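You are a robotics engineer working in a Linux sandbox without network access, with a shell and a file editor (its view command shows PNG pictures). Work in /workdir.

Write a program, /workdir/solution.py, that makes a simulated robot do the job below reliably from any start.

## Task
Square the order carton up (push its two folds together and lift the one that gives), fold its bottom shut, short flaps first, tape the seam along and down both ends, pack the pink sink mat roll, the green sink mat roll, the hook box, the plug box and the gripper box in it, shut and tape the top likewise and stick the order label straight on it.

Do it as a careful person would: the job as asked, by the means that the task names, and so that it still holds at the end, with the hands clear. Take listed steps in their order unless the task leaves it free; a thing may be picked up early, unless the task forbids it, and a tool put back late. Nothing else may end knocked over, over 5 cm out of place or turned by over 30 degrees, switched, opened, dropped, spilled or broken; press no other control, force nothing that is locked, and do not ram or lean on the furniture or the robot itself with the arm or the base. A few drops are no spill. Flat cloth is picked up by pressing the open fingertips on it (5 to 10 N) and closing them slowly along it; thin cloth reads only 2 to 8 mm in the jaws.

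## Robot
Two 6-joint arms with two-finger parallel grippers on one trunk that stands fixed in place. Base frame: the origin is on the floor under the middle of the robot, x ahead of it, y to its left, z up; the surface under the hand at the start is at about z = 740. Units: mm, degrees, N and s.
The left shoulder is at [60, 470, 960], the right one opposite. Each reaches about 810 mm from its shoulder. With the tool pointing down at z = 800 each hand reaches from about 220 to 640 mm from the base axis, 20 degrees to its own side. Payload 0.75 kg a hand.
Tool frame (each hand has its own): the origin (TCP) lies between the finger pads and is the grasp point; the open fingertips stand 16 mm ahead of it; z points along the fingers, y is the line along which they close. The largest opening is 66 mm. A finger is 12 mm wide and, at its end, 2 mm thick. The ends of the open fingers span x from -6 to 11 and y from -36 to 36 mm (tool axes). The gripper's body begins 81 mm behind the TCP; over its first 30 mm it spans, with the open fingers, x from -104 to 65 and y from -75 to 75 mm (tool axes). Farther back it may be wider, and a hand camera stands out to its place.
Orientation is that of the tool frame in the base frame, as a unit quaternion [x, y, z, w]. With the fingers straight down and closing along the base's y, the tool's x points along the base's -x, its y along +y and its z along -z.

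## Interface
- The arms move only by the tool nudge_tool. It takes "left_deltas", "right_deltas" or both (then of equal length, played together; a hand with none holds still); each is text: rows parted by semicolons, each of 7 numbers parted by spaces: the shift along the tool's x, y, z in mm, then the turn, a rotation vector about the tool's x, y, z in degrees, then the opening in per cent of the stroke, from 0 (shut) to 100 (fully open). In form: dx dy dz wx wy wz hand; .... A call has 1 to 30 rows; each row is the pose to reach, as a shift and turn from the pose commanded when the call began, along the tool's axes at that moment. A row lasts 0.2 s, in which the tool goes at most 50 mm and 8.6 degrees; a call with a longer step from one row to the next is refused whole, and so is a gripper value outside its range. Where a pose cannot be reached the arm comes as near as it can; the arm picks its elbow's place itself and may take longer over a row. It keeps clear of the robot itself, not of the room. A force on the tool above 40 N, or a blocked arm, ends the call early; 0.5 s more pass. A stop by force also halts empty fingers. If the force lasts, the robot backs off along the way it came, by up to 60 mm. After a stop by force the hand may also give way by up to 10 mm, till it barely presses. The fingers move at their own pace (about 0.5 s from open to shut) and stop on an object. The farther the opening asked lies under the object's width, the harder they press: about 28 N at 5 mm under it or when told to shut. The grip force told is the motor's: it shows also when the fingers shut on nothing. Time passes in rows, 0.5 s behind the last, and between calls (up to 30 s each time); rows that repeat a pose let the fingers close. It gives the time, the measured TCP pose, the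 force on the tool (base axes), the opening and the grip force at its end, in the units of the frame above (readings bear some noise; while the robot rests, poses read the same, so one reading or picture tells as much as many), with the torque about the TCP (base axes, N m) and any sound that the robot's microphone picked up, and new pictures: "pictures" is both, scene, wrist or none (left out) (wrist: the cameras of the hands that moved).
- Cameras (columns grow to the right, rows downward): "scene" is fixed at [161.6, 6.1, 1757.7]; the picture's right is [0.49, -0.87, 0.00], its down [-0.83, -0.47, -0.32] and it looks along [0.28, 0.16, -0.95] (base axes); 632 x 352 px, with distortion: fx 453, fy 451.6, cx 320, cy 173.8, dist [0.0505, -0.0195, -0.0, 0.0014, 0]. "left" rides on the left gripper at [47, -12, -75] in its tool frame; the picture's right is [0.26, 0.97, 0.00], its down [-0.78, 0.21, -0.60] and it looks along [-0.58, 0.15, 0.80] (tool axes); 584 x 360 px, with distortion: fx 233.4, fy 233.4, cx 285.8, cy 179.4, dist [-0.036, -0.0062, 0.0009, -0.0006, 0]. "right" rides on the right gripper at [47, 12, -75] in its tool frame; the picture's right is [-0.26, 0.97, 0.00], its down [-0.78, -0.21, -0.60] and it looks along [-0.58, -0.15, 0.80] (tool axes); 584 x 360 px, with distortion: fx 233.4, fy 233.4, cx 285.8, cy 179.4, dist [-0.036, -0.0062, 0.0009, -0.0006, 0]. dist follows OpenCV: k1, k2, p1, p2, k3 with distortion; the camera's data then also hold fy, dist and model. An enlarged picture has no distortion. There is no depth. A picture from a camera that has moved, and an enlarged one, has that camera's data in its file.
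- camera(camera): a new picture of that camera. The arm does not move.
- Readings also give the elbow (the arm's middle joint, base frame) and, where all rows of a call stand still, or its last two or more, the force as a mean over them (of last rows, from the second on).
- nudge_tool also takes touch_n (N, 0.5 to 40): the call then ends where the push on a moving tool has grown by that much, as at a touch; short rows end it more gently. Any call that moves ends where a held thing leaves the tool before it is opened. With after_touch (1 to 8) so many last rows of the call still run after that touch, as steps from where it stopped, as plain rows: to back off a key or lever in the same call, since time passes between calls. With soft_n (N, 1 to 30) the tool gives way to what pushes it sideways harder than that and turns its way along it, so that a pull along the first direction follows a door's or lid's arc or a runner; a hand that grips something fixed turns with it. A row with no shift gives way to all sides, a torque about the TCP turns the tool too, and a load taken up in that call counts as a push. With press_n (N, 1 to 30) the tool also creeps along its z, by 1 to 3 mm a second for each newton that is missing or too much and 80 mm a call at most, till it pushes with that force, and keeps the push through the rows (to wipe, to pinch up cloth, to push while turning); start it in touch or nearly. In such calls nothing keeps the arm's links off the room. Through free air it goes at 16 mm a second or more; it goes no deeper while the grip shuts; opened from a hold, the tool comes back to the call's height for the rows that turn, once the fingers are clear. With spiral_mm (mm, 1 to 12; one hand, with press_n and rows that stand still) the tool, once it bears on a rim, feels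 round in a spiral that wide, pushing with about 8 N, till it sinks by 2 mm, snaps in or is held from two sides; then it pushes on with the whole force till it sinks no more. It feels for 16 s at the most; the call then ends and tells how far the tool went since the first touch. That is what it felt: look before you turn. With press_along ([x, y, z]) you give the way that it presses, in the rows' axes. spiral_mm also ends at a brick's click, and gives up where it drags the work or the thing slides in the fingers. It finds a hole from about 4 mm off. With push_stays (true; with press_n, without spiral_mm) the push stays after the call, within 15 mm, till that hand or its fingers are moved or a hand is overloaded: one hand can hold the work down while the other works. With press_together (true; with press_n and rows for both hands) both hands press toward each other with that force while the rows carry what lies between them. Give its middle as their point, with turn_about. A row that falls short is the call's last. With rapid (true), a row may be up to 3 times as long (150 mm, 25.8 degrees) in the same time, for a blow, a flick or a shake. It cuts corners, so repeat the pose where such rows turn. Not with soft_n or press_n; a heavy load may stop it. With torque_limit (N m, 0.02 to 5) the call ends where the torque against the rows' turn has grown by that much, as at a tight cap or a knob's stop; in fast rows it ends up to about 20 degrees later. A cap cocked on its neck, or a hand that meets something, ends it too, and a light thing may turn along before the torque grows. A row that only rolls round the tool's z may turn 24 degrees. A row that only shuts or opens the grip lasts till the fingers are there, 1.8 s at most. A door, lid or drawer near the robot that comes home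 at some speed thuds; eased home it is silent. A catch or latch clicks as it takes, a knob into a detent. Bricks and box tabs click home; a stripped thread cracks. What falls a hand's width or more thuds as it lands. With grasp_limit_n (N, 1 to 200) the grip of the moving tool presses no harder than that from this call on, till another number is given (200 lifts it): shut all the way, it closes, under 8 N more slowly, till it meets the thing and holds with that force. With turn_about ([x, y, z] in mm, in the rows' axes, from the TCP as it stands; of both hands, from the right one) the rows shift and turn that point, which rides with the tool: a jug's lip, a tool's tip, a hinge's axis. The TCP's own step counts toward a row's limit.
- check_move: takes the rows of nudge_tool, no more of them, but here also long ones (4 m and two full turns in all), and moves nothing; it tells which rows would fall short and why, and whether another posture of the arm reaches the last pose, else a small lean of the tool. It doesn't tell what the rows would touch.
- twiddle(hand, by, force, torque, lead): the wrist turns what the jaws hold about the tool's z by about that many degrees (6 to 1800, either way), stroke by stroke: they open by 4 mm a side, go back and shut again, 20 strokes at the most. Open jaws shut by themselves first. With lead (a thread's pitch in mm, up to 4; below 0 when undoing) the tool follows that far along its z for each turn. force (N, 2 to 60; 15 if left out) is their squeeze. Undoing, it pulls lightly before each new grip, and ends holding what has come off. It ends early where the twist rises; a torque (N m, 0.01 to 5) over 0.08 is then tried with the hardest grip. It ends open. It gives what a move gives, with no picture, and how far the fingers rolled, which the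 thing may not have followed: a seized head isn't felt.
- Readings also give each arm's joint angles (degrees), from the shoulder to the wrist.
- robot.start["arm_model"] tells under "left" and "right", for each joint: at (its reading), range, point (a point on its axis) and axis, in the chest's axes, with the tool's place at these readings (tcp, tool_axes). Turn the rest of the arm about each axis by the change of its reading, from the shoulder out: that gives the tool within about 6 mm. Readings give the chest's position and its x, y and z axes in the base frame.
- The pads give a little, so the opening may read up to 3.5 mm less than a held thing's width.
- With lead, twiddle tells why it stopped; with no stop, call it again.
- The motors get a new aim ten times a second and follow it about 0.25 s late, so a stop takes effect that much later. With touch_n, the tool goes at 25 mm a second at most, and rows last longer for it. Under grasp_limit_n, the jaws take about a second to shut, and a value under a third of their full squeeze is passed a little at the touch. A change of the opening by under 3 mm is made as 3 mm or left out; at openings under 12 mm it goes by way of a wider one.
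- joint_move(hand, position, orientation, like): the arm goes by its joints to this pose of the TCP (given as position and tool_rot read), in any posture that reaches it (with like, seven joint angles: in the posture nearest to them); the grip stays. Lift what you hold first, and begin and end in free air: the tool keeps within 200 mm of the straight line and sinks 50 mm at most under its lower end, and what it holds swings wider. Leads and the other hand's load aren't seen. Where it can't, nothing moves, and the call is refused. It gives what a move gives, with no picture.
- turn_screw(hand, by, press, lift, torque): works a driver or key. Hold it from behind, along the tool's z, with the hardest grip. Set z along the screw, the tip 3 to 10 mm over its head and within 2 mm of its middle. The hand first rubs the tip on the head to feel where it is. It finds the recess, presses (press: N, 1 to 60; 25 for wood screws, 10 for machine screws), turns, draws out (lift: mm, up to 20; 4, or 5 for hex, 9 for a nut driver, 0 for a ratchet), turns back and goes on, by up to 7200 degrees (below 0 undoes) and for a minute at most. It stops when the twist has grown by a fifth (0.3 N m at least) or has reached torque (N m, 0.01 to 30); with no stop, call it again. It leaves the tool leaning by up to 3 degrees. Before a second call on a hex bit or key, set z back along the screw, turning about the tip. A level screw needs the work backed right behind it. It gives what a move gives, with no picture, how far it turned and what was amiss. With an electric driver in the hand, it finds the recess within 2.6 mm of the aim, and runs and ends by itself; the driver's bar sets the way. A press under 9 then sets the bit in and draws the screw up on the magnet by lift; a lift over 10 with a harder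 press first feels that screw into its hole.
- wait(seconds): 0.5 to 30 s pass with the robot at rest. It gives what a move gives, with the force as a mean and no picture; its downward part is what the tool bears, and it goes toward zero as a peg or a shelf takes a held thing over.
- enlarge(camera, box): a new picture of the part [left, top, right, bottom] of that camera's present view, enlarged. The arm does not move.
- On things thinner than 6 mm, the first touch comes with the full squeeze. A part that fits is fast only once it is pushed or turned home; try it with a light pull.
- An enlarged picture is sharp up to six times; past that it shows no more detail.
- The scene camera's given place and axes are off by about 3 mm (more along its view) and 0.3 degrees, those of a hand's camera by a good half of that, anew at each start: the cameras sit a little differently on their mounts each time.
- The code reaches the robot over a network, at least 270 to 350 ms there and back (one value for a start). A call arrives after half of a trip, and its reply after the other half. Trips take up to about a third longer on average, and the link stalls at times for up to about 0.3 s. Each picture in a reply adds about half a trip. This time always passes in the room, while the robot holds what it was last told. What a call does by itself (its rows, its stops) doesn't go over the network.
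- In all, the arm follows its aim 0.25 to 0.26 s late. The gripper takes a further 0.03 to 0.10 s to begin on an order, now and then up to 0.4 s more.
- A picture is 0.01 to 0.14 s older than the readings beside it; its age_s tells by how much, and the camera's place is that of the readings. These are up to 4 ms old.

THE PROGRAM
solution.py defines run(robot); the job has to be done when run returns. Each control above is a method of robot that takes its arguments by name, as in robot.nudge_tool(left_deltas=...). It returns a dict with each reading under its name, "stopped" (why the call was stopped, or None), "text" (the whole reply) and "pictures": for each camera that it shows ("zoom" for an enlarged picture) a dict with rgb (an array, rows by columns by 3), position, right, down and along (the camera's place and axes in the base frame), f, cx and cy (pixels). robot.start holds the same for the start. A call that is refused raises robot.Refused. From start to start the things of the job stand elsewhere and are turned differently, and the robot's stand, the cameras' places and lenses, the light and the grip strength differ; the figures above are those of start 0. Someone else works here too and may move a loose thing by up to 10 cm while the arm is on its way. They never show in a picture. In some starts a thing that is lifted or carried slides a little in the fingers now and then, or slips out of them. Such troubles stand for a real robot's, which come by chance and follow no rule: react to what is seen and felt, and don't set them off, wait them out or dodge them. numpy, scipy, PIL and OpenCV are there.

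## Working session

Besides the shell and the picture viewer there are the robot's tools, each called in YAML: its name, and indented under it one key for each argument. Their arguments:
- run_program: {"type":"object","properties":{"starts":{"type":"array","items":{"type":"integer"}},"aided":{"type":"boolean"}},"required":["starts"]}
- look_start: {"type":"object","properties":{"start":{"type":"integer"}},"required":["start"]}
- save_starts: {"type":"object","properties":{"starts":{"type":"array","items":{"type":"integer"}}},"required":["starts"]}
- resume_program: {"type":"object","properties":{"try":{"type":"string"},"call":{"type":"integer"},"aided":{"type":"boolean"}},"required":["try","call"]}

Start 0 reads:
time_s: 0.0
left_position: [345.9, 235.2, 1068.9]
left_tool_rot: [0.002, 1.0, 0.007, -0.008]
left_force: [0.3, -0.2, -0.6]
left_wrist_torque: [-0.02, 0.03, 0.01]
left_gripper_width: 65.9
left_finger_force: 0.1
left_joint angles: [39.4, 2.8, 0.0, 84.9, 0.0, 93.5, 39.1]
left_elbow: [117.1, 423.2, 1256.9]
right_position: [280.1, -69.4, 1079.3]
right_tool_rot: [-0.003, 1.0, -0.01, -0.006]
right_force: [1.0, 1.0, 0.5]
right_wrist_torque: [-0.02, -0.01, 0.02]
right_gripper_width: 65.9
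right_finger_force: 0.1
right_joint angles: [61.2, 22.2, 0.0, 55.6, 0.1, 103.5, 60.8]
right_elbow: [141.1, -323.0, 1214.9]
chest position: [0.0, -0.0, 960.0]
chest axes: [[1.0, 0.0, 0.0], [0.0, 1.0, 0.0], [0.0, 0.0, 1.0]]
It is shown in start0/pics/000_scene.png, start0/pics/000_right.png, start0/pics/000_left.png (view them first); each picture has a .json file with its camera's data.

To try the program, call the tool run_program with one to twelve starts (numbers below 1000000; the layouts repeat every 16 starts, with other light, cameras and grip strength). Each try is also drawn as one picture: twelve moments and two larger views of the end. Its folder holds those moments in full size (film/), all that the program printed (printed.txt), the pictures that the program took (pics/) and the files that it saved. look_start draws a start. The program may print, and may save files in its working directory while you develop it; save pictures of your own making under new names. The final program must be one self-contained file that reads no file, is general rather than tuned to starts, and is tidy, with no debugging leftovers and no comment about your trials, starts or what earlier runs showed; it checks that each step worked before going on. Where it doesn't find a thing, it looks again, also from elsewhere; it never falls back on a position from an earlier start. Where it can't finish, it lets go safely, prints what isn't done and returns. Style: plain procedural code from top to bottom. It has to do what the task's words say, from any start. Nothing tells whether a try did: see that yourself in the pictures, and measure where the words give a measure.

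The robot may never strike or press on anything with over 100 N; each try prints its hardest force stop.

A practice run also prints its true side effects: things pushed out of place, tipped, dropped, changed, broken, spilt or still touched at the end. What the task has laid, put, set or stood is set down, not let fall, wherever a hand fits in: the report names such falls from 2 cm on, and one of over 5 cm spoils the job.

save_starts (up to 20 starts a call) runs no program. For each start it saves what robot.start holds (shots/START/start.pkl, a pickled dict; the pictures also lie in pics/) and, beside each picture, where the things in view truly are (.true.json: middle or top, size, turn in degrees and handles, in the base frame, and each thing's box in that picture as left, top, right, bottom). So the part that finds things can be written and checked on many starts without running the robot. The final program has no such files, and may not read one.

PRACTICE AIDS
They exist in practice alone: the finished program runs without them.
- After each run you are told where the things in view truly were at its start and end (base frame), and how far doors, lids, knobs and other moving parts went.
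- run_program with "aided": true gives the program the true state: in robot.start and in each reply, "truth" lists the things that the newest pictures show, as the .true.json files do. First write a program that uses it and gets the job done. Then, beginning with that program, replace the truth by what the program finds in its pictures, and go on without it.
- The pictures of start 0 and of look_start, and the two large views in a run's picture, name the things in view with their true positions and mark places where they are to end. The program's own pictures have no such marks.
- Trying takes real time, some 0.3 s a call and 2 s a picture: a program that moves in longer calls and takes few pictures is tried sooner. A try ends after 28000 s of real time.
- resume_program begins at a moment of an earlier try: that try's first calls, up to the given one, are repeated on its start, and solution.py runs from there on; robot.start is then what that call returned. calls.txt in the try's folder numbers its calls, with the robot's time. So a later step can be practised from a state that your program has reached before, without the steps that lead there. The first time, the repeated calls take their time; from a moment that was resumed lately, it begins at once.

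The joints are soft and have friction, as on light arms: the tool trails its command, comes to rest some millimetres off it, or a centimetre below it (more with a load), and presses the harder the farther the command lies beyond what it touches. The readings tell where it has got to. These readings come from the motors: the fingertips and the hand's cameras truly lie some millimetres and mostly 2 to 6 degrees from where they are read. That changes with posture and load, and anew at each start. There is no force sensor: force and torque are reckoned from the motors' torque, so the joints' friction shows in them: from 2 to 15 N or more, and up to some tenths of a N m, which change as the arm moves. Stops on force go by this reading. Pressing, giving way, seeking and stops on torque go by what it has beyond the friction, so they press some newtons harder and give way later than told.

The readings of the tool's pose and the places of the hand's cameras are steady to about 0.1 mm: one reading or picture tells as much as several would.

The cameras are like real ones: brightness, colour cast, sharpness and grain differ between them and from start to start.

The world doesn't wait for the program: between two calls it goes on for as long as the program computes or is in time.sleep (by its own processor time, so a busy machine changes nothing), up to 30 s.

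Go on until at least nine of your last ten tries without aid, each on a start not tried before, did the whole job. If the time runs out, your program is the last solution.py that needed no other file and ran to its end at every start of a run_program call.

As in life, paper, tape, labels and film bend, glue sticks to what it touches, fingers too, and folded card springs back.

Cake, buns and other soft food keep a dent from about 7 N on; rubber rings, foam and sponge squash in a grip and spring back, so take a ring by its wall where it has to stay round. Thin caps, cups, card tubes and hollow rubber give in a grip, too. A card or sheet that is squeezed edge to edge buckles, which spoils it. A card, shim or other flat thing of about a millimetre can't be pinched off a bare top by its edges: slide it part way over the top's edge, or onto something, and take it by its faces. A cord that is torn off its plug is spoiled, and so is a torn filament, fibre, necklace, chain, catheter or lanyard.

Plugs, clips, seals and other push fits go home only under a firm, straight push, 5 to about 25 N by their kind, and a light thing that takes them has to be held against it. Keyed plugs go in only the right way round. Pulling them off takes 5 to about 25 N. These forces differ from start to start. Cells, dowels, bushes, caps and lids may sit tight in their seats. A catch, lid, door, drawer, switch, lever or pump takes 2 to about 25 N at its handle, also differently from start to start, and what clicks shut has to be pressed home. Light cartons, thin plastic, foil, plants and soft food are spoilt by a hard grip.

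```bash
cd /workdir; ls -laR . | head -50; cat start0/pics/*.json; nproc; free -g; python3 -V
```

```text
.:
total 16
drwxr-xr-x  4 agent agent 4096 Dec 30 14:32 .
drwxr-xr-x 22 root  root  4096 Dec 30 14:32 ..
drwxr-xr-x  2 agent agent 4096 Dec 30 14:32 pics
drwxr-xr-x  3 agent agent 4096 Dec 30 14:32 start0

./pics:
total 8
drwxr-xr-x 2 agent agent 4096 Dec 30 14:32 .
drwxr-xr-x 4 agent agent 4096 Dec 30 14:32 ..

./start0:
total 12
drwxr-xr-x 3 agent agent 4096 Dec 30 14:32 .
drwxr-xr-x 4 agent agent 4096 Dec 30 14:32 ..
drwxr-xr-x 2 agent agent 4096 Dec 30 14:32 pics

./start0/pics:
total 924
drwxr-xr-x 2 agent agent   4096 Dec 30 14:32 .
drwxr-xr-x 3 agent agent   4096 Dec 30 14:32 ..
-rw-r--r-- 1 agent agent    274 Jan  1  1970 000_left.json
-rw-r--r-- 1 agent agent 291506 Jan  1  1970 000_left.png
-rw-r--r-- 1 agent agent    274 Jan  1  1970 000_right.json
-rw-r--r-- 1 agent agent 275061 Jan  1  1970 000_right.png
-rw-r--r-- 1 agent agent    270 Jan  1  1970 000_scene.json
-rw-r--r-- 1 agent agent 351196 Jan  1  1970 000_scene.png
{"position": [298.9, 221.9, 1144.9], "right": [-0.2529, 0.9673, 0.0159], "down": [0.7855, 0.1956, 0.5871], "along": [0.5648, 0.161, -0.8094], "f": 233.4, "cx": 285.8, "cy": 179.4, "fy": 233.4, "dist": [-0.036, -0.0062, 0.0009, -0.0006, 0], "model": "radial", "age_s": 0.024}{"position": [234.2, -55.3, 1154.7], "right": [0.2502, 0.968, -0.0217], "down": [0.7837, -0.1893, 0.5916], "along": [0.5685, -0.165, -0.806], "f": 233.4, "cx": 285.8, "cy": 179.4, "fy": 233.4, "dist": [-0.036, -0.0062, 0.0009, -0.0006, 0], "model": "radial", "age_s": 0.036}{"position": [161.6, 6.1, 1757.7], "right": [0.4914, -0.8709, 0.0], "down": [-0.8258, -0.4659, -0.3177], "along": [0.2767, 0.1561, -0.9482], "f": 453.0, "cx": 320.0, "cy": 173.8, "fy": 451.6, "dist":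 [0.0505, -0.0195, -0.0, 0.0014, 0], "model": "radial", "age_s": 0.068}2
               total        used        free      shared  buff/cache   available
Mem:               3           0           3           0           0           3
Swap:              0           0           0
Python 3.13.15
```

View /workdir/start0/pics/000_scene.png

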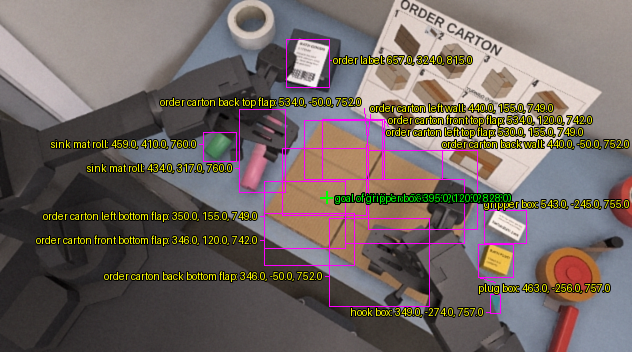

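View /workdir/start0/pics/000_left.png

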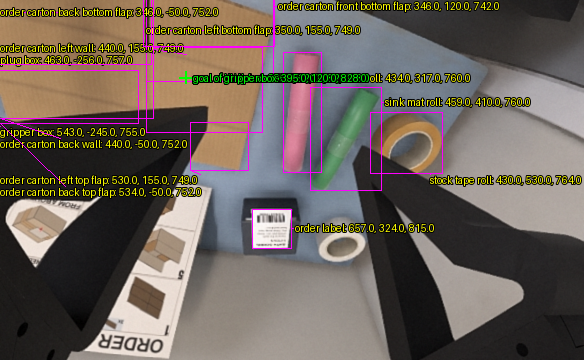

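View /workdir/start0/pics/000_right.png

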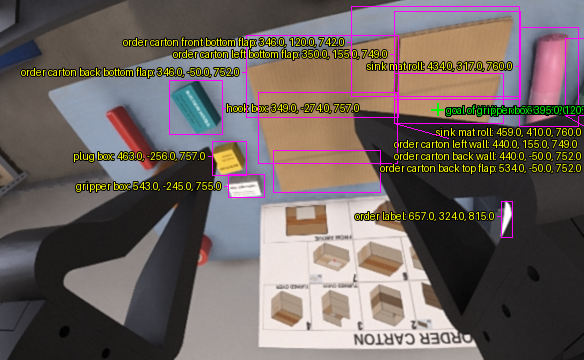

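save_starts:
  starts: [0,1,2,3,4,5,6,7,8,9,10,11,12,13,14,15]

```text
shots/0: start.pkl, pics/000_scene.true.json, pics/000_right.true.json, pics/000_left.true.json
shots/1: start.pkl, pics/000_scene.true.json, pics/000_right.true.json, pics/000_left.true.json
shots/2: start.pkl, pics/000_scene.true.json, pics/000_right.true.json, pics/000_left.true.json
shots/3: start.pkl, pics/000_scene.true.json, pics/000_right.true.json, pics/000_left.true.json
shots/4: start.pkl, pics/000_scene.true.json, pics/000_right.true.json, pics/000_left.true.json
shots/5: start.pkl, pics/000_scene.true.json, pics/000_right.true.json, pics/000_left.true.json
shots/6: start.pkl, pics/000_scene.true.json, pics/000_right.true.json, pics/000_left.true.json
shots/7: start.pkl, pics/000_scene.true.json, pics/000_right.true.json, pics/000_left.true.json
shots/8: start.pkl, pics/000_scene.true.json, pics/000_right.true.json, pics/000_left.true.json
shots/9: start.pkl, pics/000_scene.true.json, pics/000_right.true.json, pics/000_left.true.json
shots/10: start.pkl, pics/000_scene.true.json, pics/000_right.true.json, pics/000_left.true.json
shots/11: start.pkl, pics/000_scene.true.json, pics/000_right.true.json, pics/000_left.true.json
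shots/12: start.pkl, pics/000_scene.true.json, pics/000_right.true.json, pics/000_left.true.json
shots/13: start.pkl, pics/000_scene.true.json, pics/000_right.true.json, pics/000_left.true.json
shots/14: start.pkl, pics/000_scene.true.json, pics/000_right.true.json, pics/000_left.true.json
shots/15: start.pkl, pics/000_scene.true.json, pics/000_right.true.json, pics/000_left.true.json
```

look_start:
  start: 1

```text
time_s: 0.0
left_position: [307.8, 175.5, 1062.7]
left_tool_rot: [0.001, 1.0, 0.008, -0.007]
left_force: [0.0, 0.6, -0.5]
left_wrist_torque: [0.01, 0.02, 0.01]
left_gripper_width: 66.0
left_finger_force: 0.1
left_joint angles: [49.9, 5.7, 0.0, 82.4, 0.1, 93.1, 49.7]
left_elbow: [116.9, 402.0, 1253.0]
right_position: [341.9, -84.1, 1019.8]
right_tool_rot: [-0.004, 1.0, -0.01, -0.007]
right_force: [-0.4, 0.0, -0.2]
right_wrist_torque: [0.03, 0.0, 0.01]
right_gripper_width: 66.0
right_finger_force: 0.1
right_joint angles: [53.8, 25.5, 0.0, 61.8, 0.0, 94.0, 53.4]
right_elbow: [168.1, -322.0, 1204.9]
chest position: [-0.0, -0.1, 960.0]
chest axes: [[1.0, 0.0, 0.0], [0.0, 1.0, 0.0], [0.0, 0.0, 1.0]]
pictures: runs/002_start1/pics/000_scene.png, runs/002_start1/pics/000_right.png, runs/002_start1/pics/000_left.png
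```

```bash
cd /workdir; cat shots/0/pics/000_scene.true.json; echo; cat shots/0/pics/000_left.true.json; echo; cat shots/0/pics/000_right.true.json; echo; ls -R shots/0 runs; python3 -c "
import pickle
s=pickle.load(open('shots/0/start.pkl','rb'))
for k,v in s.items():
    if k!='pictures': print(k, v)
    else:
        for c,p in v.items(): print(c,{a:(b if a!='rgb' else b.shape) for a,b in p.items()})
"; pip list 2>/dev/null
```

```text
{"time_s": 0.0, "things": [{"name": "sink mat roll", "centre": [434.0, 317.0, 760.0], "size": [200.0, 40.0, 40.0], "yaw": -169.0, "tilt": 0, "foot_top_z": [740.0, 780.0], "box": [239, 109, 285, 192]}, {"name": "order carton inside", "top": [395.0, 120.0, 828.0], "size": [228.0, 158.0], "yaw": -90.0}, {"name": "sink mat roll", "centre": [459.0, 410.0, 760.0], "size": [200.0, 40.0, 40.0], "yaw": 176.0, "tilt": 0, "foot_top_z": [740.0, 780.0], "box": [203, 132, 236, 161]}, {"name": "hook box", "centre": [349.0, -274.0, 757.0], "size": [80.0, 45.0, 35.0], "yaw": 10.0, "tilt": 0, "foot_top_z": [740.0, 775.0], "box": [490, 294, 500, 313]}, {"name": "plug box", "centre": [463.0, -256.0, 757.0], "size": [50.0, 50.0, 35.0], "yaw": -83.0, "tilt": 0, "foot_top_z": [740.0, 775.0], "box": [478, 244, 513, 277]}, {"name": "gripper box", "centre": [543.0, -245.0, 755.0], "size": [70.0, 40.0, 30.0], "yaw": 88.0, "tilt": 0, "foot_top_z": [740.0, 770.0], "box": [484, 210, 526, 243]}, {"name": "order label", "centre": [657.0, 324.0, 815.0], "size": [76.0, 114.0, 0.0], "yaw": -77.0, "tilt": 0, "foot_top_z": [814.0, 816.0], "box": [286, 39, 329, 87]}, {"name": "order carton left bottom flap", "centre": [350.0, 155.0, 749.0], "handles": [[315.0, 128.0, 750.0]], "moves": "turns", "axis": [0.0, -1.0, 0.03], "pivot": [393.0, 155.0, 749.0], "now": 0.0, "shut_open":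 [90.0, 0.0], "box": [264, 181, 345, 248]}, {"name": "order carton back bottom flap", "centre": [346.0, -50.0, 752.0], "handles": [[311.0, -89.0, 752.0]], "moves": "turns", "axis": [0.0, -1.0, 0.0], "pivot": [389.0, -50.0, 752.0], "now": 0.0, "shut_open": [90.0, 0.0], "box": [329, 218, 429, 306]}, {"name": "order carton left wall", "centre": [440.0, 155.0, 749.0], "moves": "turns", "axis": [-1.0, 0.0, 0.0], "pivot": [440.0, 70.0, 750.0], "now": 2.0, "shut_open": [90.0, 0.0], "box": [282, 148, 366, 215]}, {"name": "order carton front bottom flap", "centre": [346.0, 120.0, 742.0], "handles": [[311.0, 159.0, 742.0]], "moves": "turns", "axis": [0.0, 1.0, 0.0], "pivot": [389.0, 120.0, 742.0], "now": 0.0, "shut_open": [90.0, 0.0], "box": [264, 213, 354, 265]}, {"name": "order carton back wall", "centre": [440.0, -50.0, 752.0], "moves": "turns", "axis": [-1.0, 0.0, 0.0], "pivot": [440.0, -170.0, 750.0], "now": 178.0, "shut_open": [90.0, 0.0], "box": [345, 179, 464, 243]}, {"name": "order carton left top flap", "centre": [530.0, 155.0, 749.0], "handles": [[565.0, 155.0, 749.0]], "moves": "turns", "axis": [0.0, 1.0, -0.03], "pivot": [487.0, 155.0, 749.0], "now": 0.0, "shut_open": [90.0, 0.0], "box": [304, 120, 382, 179]}, {"name": "order carton front top flap", "centre": [534.0, 120.0, 742.0], "handles": [[569.0, 120.0, 742.0]], "moves": "turns", "axis": [0.0, -1.0, 0.0], "pivot": [491.0, 120.0, 742.0], "now": 0.0, "shut_open": [90.0, 0.0], "box": [322, 119, 384, 179]}, {"name": "order carton back top flap", "centre": [534.0, -50.0, 752.0], "handles": [[569.0, -50.0, 752.0]], "moves": "turns", "axis": [0.0, 1.0, 0.0], "pivot": [491.0, -50.0, 752.0], "now": 0.0, "shut_open": [90.0, 0.0], "box": [368, 150, 477, 229]}, {"name": "stock tape roll", "centre": [430.0, 530.0, 764.0], "size":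 [116.0, 116.0, 48.0], "yaw": -90.0, "tilt": 0, "foot_top_z": [740.0, 788.0]}]}
{"time_s": 0.0, "things": [{"name": "sink mat roll", "centre": [434.0, 317.0, 760.0], "size": [200.0, 40.0, 40.0], "yaw": -169.0, "tilt": 0, "foot_top_z": [740.0, 780.0], "box": [283, 52, 321, 172]}, {"name": "order carton inside", "top": [395.0, 120.0, 828.0], "size": [228.0, 158.0], "yaw": -90.0}, {"name": "sink mat roll", "centre": [459.0, 410.0, 760.0], "size": [200.0, 40.0, 40.0], "yaw": 176.0, "tilt": 0, "foot_top_z": [740.0, 780.0], "box": [310, 87, 381, 190]}, {"name": "hook box", "centre": [349.0, -274.0, 757.0], "size": [80.0, 45.0, 35.0], "yaw": 10.0, "tilt": 0, "foot_top_z": [740.0, 775.0]}, {"name": "plug box", "centre": [463.0, -256.0, 757.0], "size": [50.0, 50.0, 35.0], "yaw": -83.0, "tilt": 0, "foot_top_z": [740.0, 775.0], "box": [-36, 51, -27, 70]}, {"name": "gripper box", "centre": [543.0, -245.0, 755.0], "size": [70.0, 40.0, 30.0], "yaw": 88.0, "tilt": 0, "foot_top_z": [740.0, 770.0], "box": [-43, 82, -8, 118]}, {"name": "order label", "centre": [657.0, 324.0, 815.0], "size": [76.0, 114.0, 0.0], "yaw": -77.0, "tilt": 0, "foot_top_z": [814.0, 816.0], "box": [252, 209, 291, 248]}, {"name": "order carton left bottom flap", "centre": [350.0, 155.0, 749.0], "handles": [[315.0, 128.0, 750.0]], "moves": "turns", "axis": [0.0, -1.0, 0.03], "pivot": [393.0, 155.0, 749.0], "now": 0.0, "shut_open": [90.0, 0.0], "box": [146, -24, 273, 81]}, {"name": "order carton back bottom flap", "centre": [346.0, -50.0, 752.0], "handles": [[311.0, -89.0, 752.0]], "moves": "turns", "axis": [0.0, -1.0, 0.0], "pivot": [389.0, -50.0, 752.0], "now": 0.0, "shut_open": [90.0, 0.0], "box": [-32, -43, 151, 64]}, {"name": "order carton left wall", "centre": [440.0, 155.0, 749.0], "moves": "turns", "axis": [-1.0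, 0.0, 0.0], "pivot": [440.0, 70.0, 750.0], "now": 2.0, "shut_open": [90.0, 0.0], "box": [146, 47, 262, 132]}, {"name": "order carton front bottom flap", "centre": [346.0, 120.0, 742.0], "handles": [[311.0, 159.0, 742.0]], "moves": "turns", "axis": [0.0, 1.0, 0.0], "pivot": [389.0, 120.0, 742.0], "now": 0.0, "shut_open": [90.0, 0.0], "box": [143, -29, 274, 46]}, {"name": "order carton back wall", "centre": [440.0, -50.0, 752.0], "moves": "turns", "axis": [-1.0, 0.0, 0.0], "pivot": [440.0, -170.0, 750.0], "now": 178.0, "shut_open": [90.0, 0.0], "box": [-33, -16, 153, 118]}, {"name": "order carton left top flap", "centre": [530.0, 155.0, 749.0], "handles": [[565.0, 155.0, 749.0]], "moves": "turns", "axis": [0.0, 1.0, -0.03], "pivot": [487.0, 155.0, 749.0], "now": 0.0, "shut_open": [90.0, 0.0], "box": [190, 122, 248, 170]}, {"name": "order carton front top flap", "centre": [534.0, 120.0, 742.0], "handles": [[569.0, 120.0, 742.0]], "moves": "turns", "axis": [0.0, -1.0, 0.0], "pivot": [491.0, 120.0, 742.0], "now": 0.0, "shut_open": [90.0, 0.0]}, {"name": "order carton back top flap", "centre": [534.0, -50.0, 752.0], "handles": [[569.0, -50.0, 752.0]], "moves": "turns", "axis": [0.0, 1.0, 0.0], "pivot": [491.0, -50.0, 752.0], "now": 0.0, "shut_open": [90.0, 0.0], "box": [-7, 70, 138, 123]}, {"name": "stock tape roll", "centre": [430.0, 530.0, 764.0], "size": [116.0, 116.0, 48.0], "yaw": -90.0, "tilt": 0, "foot_top_z": [740.0, 788.0], "box": [370, 112, 442, 173]}]}
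{"time_s": 0.0, "things": [{"name": "sink mat roll", "centre": [434.0, 317.0, 760.0], "size": [200.0, 40.0, 40.0], "yaw": -169.0, "tilt": 0, "foot_top_z": [740.0, 780.0], "box": [519, 27, 578, 126]}, {"name": "order carton inside", "top": [395.0, 120.0, 828.0], "size": [228.0, 158.0], "yaw": -90.0}, {"name": "sink mat roll", "centre": [459.0, 410.0, 760.0], "size": [200.0, 40.0, 40.0], "yaw": 176.0, "tilt": 0, "foot_top_z": [740.0, 780.0], "box": [565, 38, 612, 115]}, {"name": "hook box", "centre": [349.0, -274.0, 757.0], "size": [80.0, 45.0, 35.0], "yaw": 10.0, "tilt": 0, "foot_top_z": [740.0, 775.0], "box": [169, 80, 222, 134]}, {"name": "plug box", "centre": [463.0, -256.0, 757.0], "size": [50.0, 50.0, 35.0], "yaw": -83.0, "tilt": 0, "foot_top_z": [740.0, 775.0], "box": [212, 141, 246, 175]}, {"name": "gripper box", "centre": [543.0, -245.0, 755.0], "size": [70.0, 40.0, 30.0], "yaw": 88.0, "tilt": 0, "foot_top_z": [740.0, 770.0], "box": [228, 174, 264, 197]}, {"name": "order label", "centre": [657.0, 324.0, 815.0], "size": [76.0, 114.0, 0.0], "yaw": -77.0, "tilt": 0, "foot_top_z": [814.0, 816.0], "box": [501, 201, 512, 237]}, {"name": "order carton left bottom flap", "centre": [350.0, 155.0, 749.0], "handles": [[315.0, 128.0, 750.0]], "moves": "turns", "axis": [0.0, -1.0, 0.03], "pivot": [393.0, 155.0, 749.0], "now": 0.0, "shut_open": [90.0, 0.0], "box": [394, 11, 520, 99]}, {"name": "order carton back bottom flap", "centre": [346.0, -50.0, 752.0], "handles": [[311.0, -89.0, 752.0]], "moves": "turns", "axis": [0.0, -1.0, 0.0], "pivot": [389.0, -50.0, 752.0], "now": 0.0, "shut_open": [90.0, 0.0], "box": [246, 35, 398, 117]}, {"name": "order carton left wall", "centre": [440.0, 155.0, 749.0], "moves": "turns", "axis": [-1.0, 0.0, 0.0], "pivot": [440.0, 70.0, 750.0], "now":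 2.0, "shut_open": [90.0, 0.0], "box": [394, 73, 503, 123]}, {"name": "order carton front bottom flap", "centre": [346.0, 120.0, 742.0], "handles": [[311.0, 159.0, 742.0]], "moves": "turns", "axis": [0.0, 1.0, 0.0], "pivot": [389.0, 120.0, 742.0], "now": 0.0, "shut_open": [90.0, 0.0], "box": [351, 6, 519, 96]}, {"name": "order carton back wall", "centre": [440.0, -50.0, 752.0], "moves": "turns", "axis": [-1.0, 0.0, 0.0], "pivot": [440.0, -170.0, 750.0], "now": 178.0, "shut_open": [90.0, 0.0], "box": [258, 92, 397, 163]}, {"name": "order carton left top flap", "centre": [530.0, 155.0, 749.0], "handles": [[565.0, 155.0, 749.0]], "moves": "turns", "axis": [0.0, 1.0, -0.03], "pivot": [487.0, 155.0, 749.0], "now": 0.0, "shut_open": [90.0, 0.0]}, {"name": "order carton front top flap", "centre": [534.0, 120.0, 742.0], "handles": [[569.0, 120.0, 742.0]], "moves": "turns", "axis": [0.0, -1.0, 0.0], "pivot": [491.0, 120.0, 742.0], "now": 0.0, "shut_open": [90.0, 0.0]}, {"name": "order carton back top flap", "centre": [534.0, -50.0, 752.0], "handles": [[569.0, -50.0, 752.0]], "moves": "turns", "axis": [0.0, 1.0, 0.0], "pivot": [491.0, -50.0, 752.0], "now": 0.0, "shut_open": [90.0, 0.0], "box": [273, 150, 380, 192]}, {"name": "stock tape roll", "centre": [430.0, 530.0, 764.0], "size": [116.0, 116.0, 48.0], "yaw": -90.0, "tilt": 0, "foot_top_z": [740.0, 788.0]}]}
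runs:
002_start1

runs/002_start1:
pics

runs/002_start1/pics:
000_left.json
000_left.png
000_right.json
000_right.png
000_scene.json
000_scene.png

shots/0:
pics
start.pkl

shots/0/pics:
000_left.json
000_left.png
000_left.true.json
000_right.json
000_right.png
000_right.true.json
000_scene.json
000_scene.png
000_scene.true.json
stopped None
text time_s: 0.0
left_position: [345.9, 235.2, 1068.9]
left_tool_rot: [0.002, 1.0, 0.007, -0.008]
left_force: [0.3, -0.2, -0.6]
left_wrist_torque: [-0.02, 0.03, 0.01]
left_gripper_width: 65.9
left_finger_force: 0.1
left_joint angles: [39.4, 2.8, 0.0, 84.9, 0.0, 93.5, 39.1]
left_elbow: [117.1, 423.2, 1256.9]
right_position: [280.1, -69.4, 1079.3]
right_tool_rot: [-0.003, 1.0, -0.01, -0.006]
right_force: [1.0, 1.0, 0.5]
right_wrist_torque: [-0.02, -0.01, 0.02]
right_gripper_width: 65.9
right_finger_force: 0.1
right_joint angles: [61.2, 22.2, 0.0, 55.6, 0.1, 103.5, 60.8]
right_elbow: [141.1, -323.0, 1214.9]
chest position: [0.0, -0.0, 960.0]
chest axes: [[1.0, 0.0, 0.0], [0.0, 1.0, 0.0], [0.0, 0.0, 1.0]]
time_s 0.0
left_position [345.9, 235.2, 1068.9]
left_tool_rot [0.002, 1.0, 0.007, -0.008]
left_force [0.3, -0.2, -0.6]
left_wrist_torque [-0.02, 0.03, 0.01]
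left_gripper_width 65.9
left_finger_force 0.1
left_joint angles [39.4, 2.8, 0.0, 84.9, 0.0, 93.5, 39.1]
left_elbow [117.1, 423.2, 1256.9]
right_position [280.1, -69.4, 1079.3]
right_tool_rot [-0.003, 1.0, -0.01, -0.006]
right_force [1.0, 1.0, 0.5]
right_wrist_torque [-0.02, -0.01, 0.02]
right_gripper_width 65.9
right_finger_force 0.1
right_joint angles [61.2, 22.2, 0.0, 55.6, 0.1, 103.5, 60.8]
right_elbow [141.1, -323.0, 1214.9]
chest position [0.0, -0.0, 960.0]
chest axes [[1.0, 0.0, 0.0], [0.0, 1.0, 0.0], [0.0, 0.0, 1.0]]
scene {'position': array([ 161.6,    6.1, 1757.7]), 'right': array([ 0.4914, -0.8709,  0.    ]), 'down': array([-0.8258, -0.4659, -0.3177]), 'along': array([ 0.2767,  0.1561, -0.9482]), 'f': 453.0, 'cx': 320.0, 'cy': 173.8, 'fy': 451.6, 'dist': array([ 0.0505, -0.0195, -0.    ,  0.0014,  0.    ]), 'model': 'radial', 'age_s': 0.068, 'rgb': (352, 632, 3)}
right {'position': array([ 234.2,  -55.3, 1154.7]), 'right': array([ 0.2502,  0.968 , -0.0217]), 'down': array([ 0.7837, -0.1893,  0.5916]), 'along': array([ 0.5685, -0.165 , -0.806 ]), 'f': 233.4, 'cx': 285.8, 'cy': 179.4, 'fy': 233.4, 'dist': array([-0.036 , -0.0062,  0.0009, -0.0006,  0.    ]), 'model': 'radial', 'age_s': 0.036, 'rgb': (360, 584, 3)}
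left {'position': array([ 298.9,  221.9, 1144.9]), 'right': array([-0.2529,  0.9673,  0.0159]), 'down': array([0.7855, 0.1956, 0.5871]), 'along': array([ 0.5648,  0.161 , -0.8094]), 'f': 233.4, 'cx': 285.8, 'cy': 179.4, 'fy': 233.4, 'dist': array([-0.036 , -0.0062,  0.0009, -0.0006,  0.    ]), 'model': 'radial', 'age_s': 0.024, 'rgb': (360, 584, 3)}
arm_model {'left': {'at': [39.41, 2.78, 0.0, 84.94, 0.0, 93.5, 39.14], 'range': [[-175.0, 175.0], [-104.0, 70.0], [0.0, 0.0], [2.0, 178.0], [-175.0, 175.0], [-105.0, 126.0], [-175.0, 175.0]], 'point': [[60.0, 470.0, -48.0], [60.0, 470.0, 0.0], [60.0, 470.0, 0.0], [117.2, 423.0, 296.8], [271.6, 296.1, 304.7], [348.8, 232.7, 308.7], [347.1, 234.1, 204.0]], 'axis': [[0.0, 0.0, -1.0], [0.6348, 0.7727, 0.0], [0.0, 0.0, 0.0], [0.6348, 0.7727, 0.0], [-0.7721, 0.6343, -0.0398], [0.6348, 0.7727, 0.0001], [0.0164, -0.0136, 0.9998]], 'slides': [False, False, False, False, False, False, False], 'tcp': [345.6, 235.4, 109.0], 'tool_axes': [[-0.9999, 0.0037, 0.0157], [0.0039, 0.9999, 0.0135], [-0.0156, 0.0136, -0.9998]]}, 'right': {'at': [61.16, 22.16, 0.0, 55.6, 0.12, 103.53, 60.85], 'range': [[-175.0, 175.0], [-104.0, 70.0], [0.0, 0.0], [2.0, 178.0], [-175.0, 175.0], [-105.0, 126.0], [-175.0, 175.0]], 'point': [[60.0, -470.0, -48.1], [60.0, -470.0, 0.0], [60.0, -470.0, 0.0], [141.2, -322.6, 255.4], [235.5, -151.4, 297.8], [282.6, -65.8, 319.0], [281.3, -67.7, 214.3]], 'axis': [[0.0, 0.0, 1.0], [-0.8759, 0.4824, 0.0], [0.0, 0.0, 0.0], [-0.8759, 0.4824, 0.0], [0.4715, 0.856, 0.212], [-0.8761, 0.4821, 0.002], [-0.0126, -0.0187, -0.9997]], 'slides': [False, False, False, False, False, False, False], 'tcp': [280.2, -69.5, 119.3], 'tool_axes': [[-0.9999, -0.0049, 0.0119], [-0.0051, 0.9998, -0.0187], [-0.0118, -0.0187, -0.9998]]}}
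```

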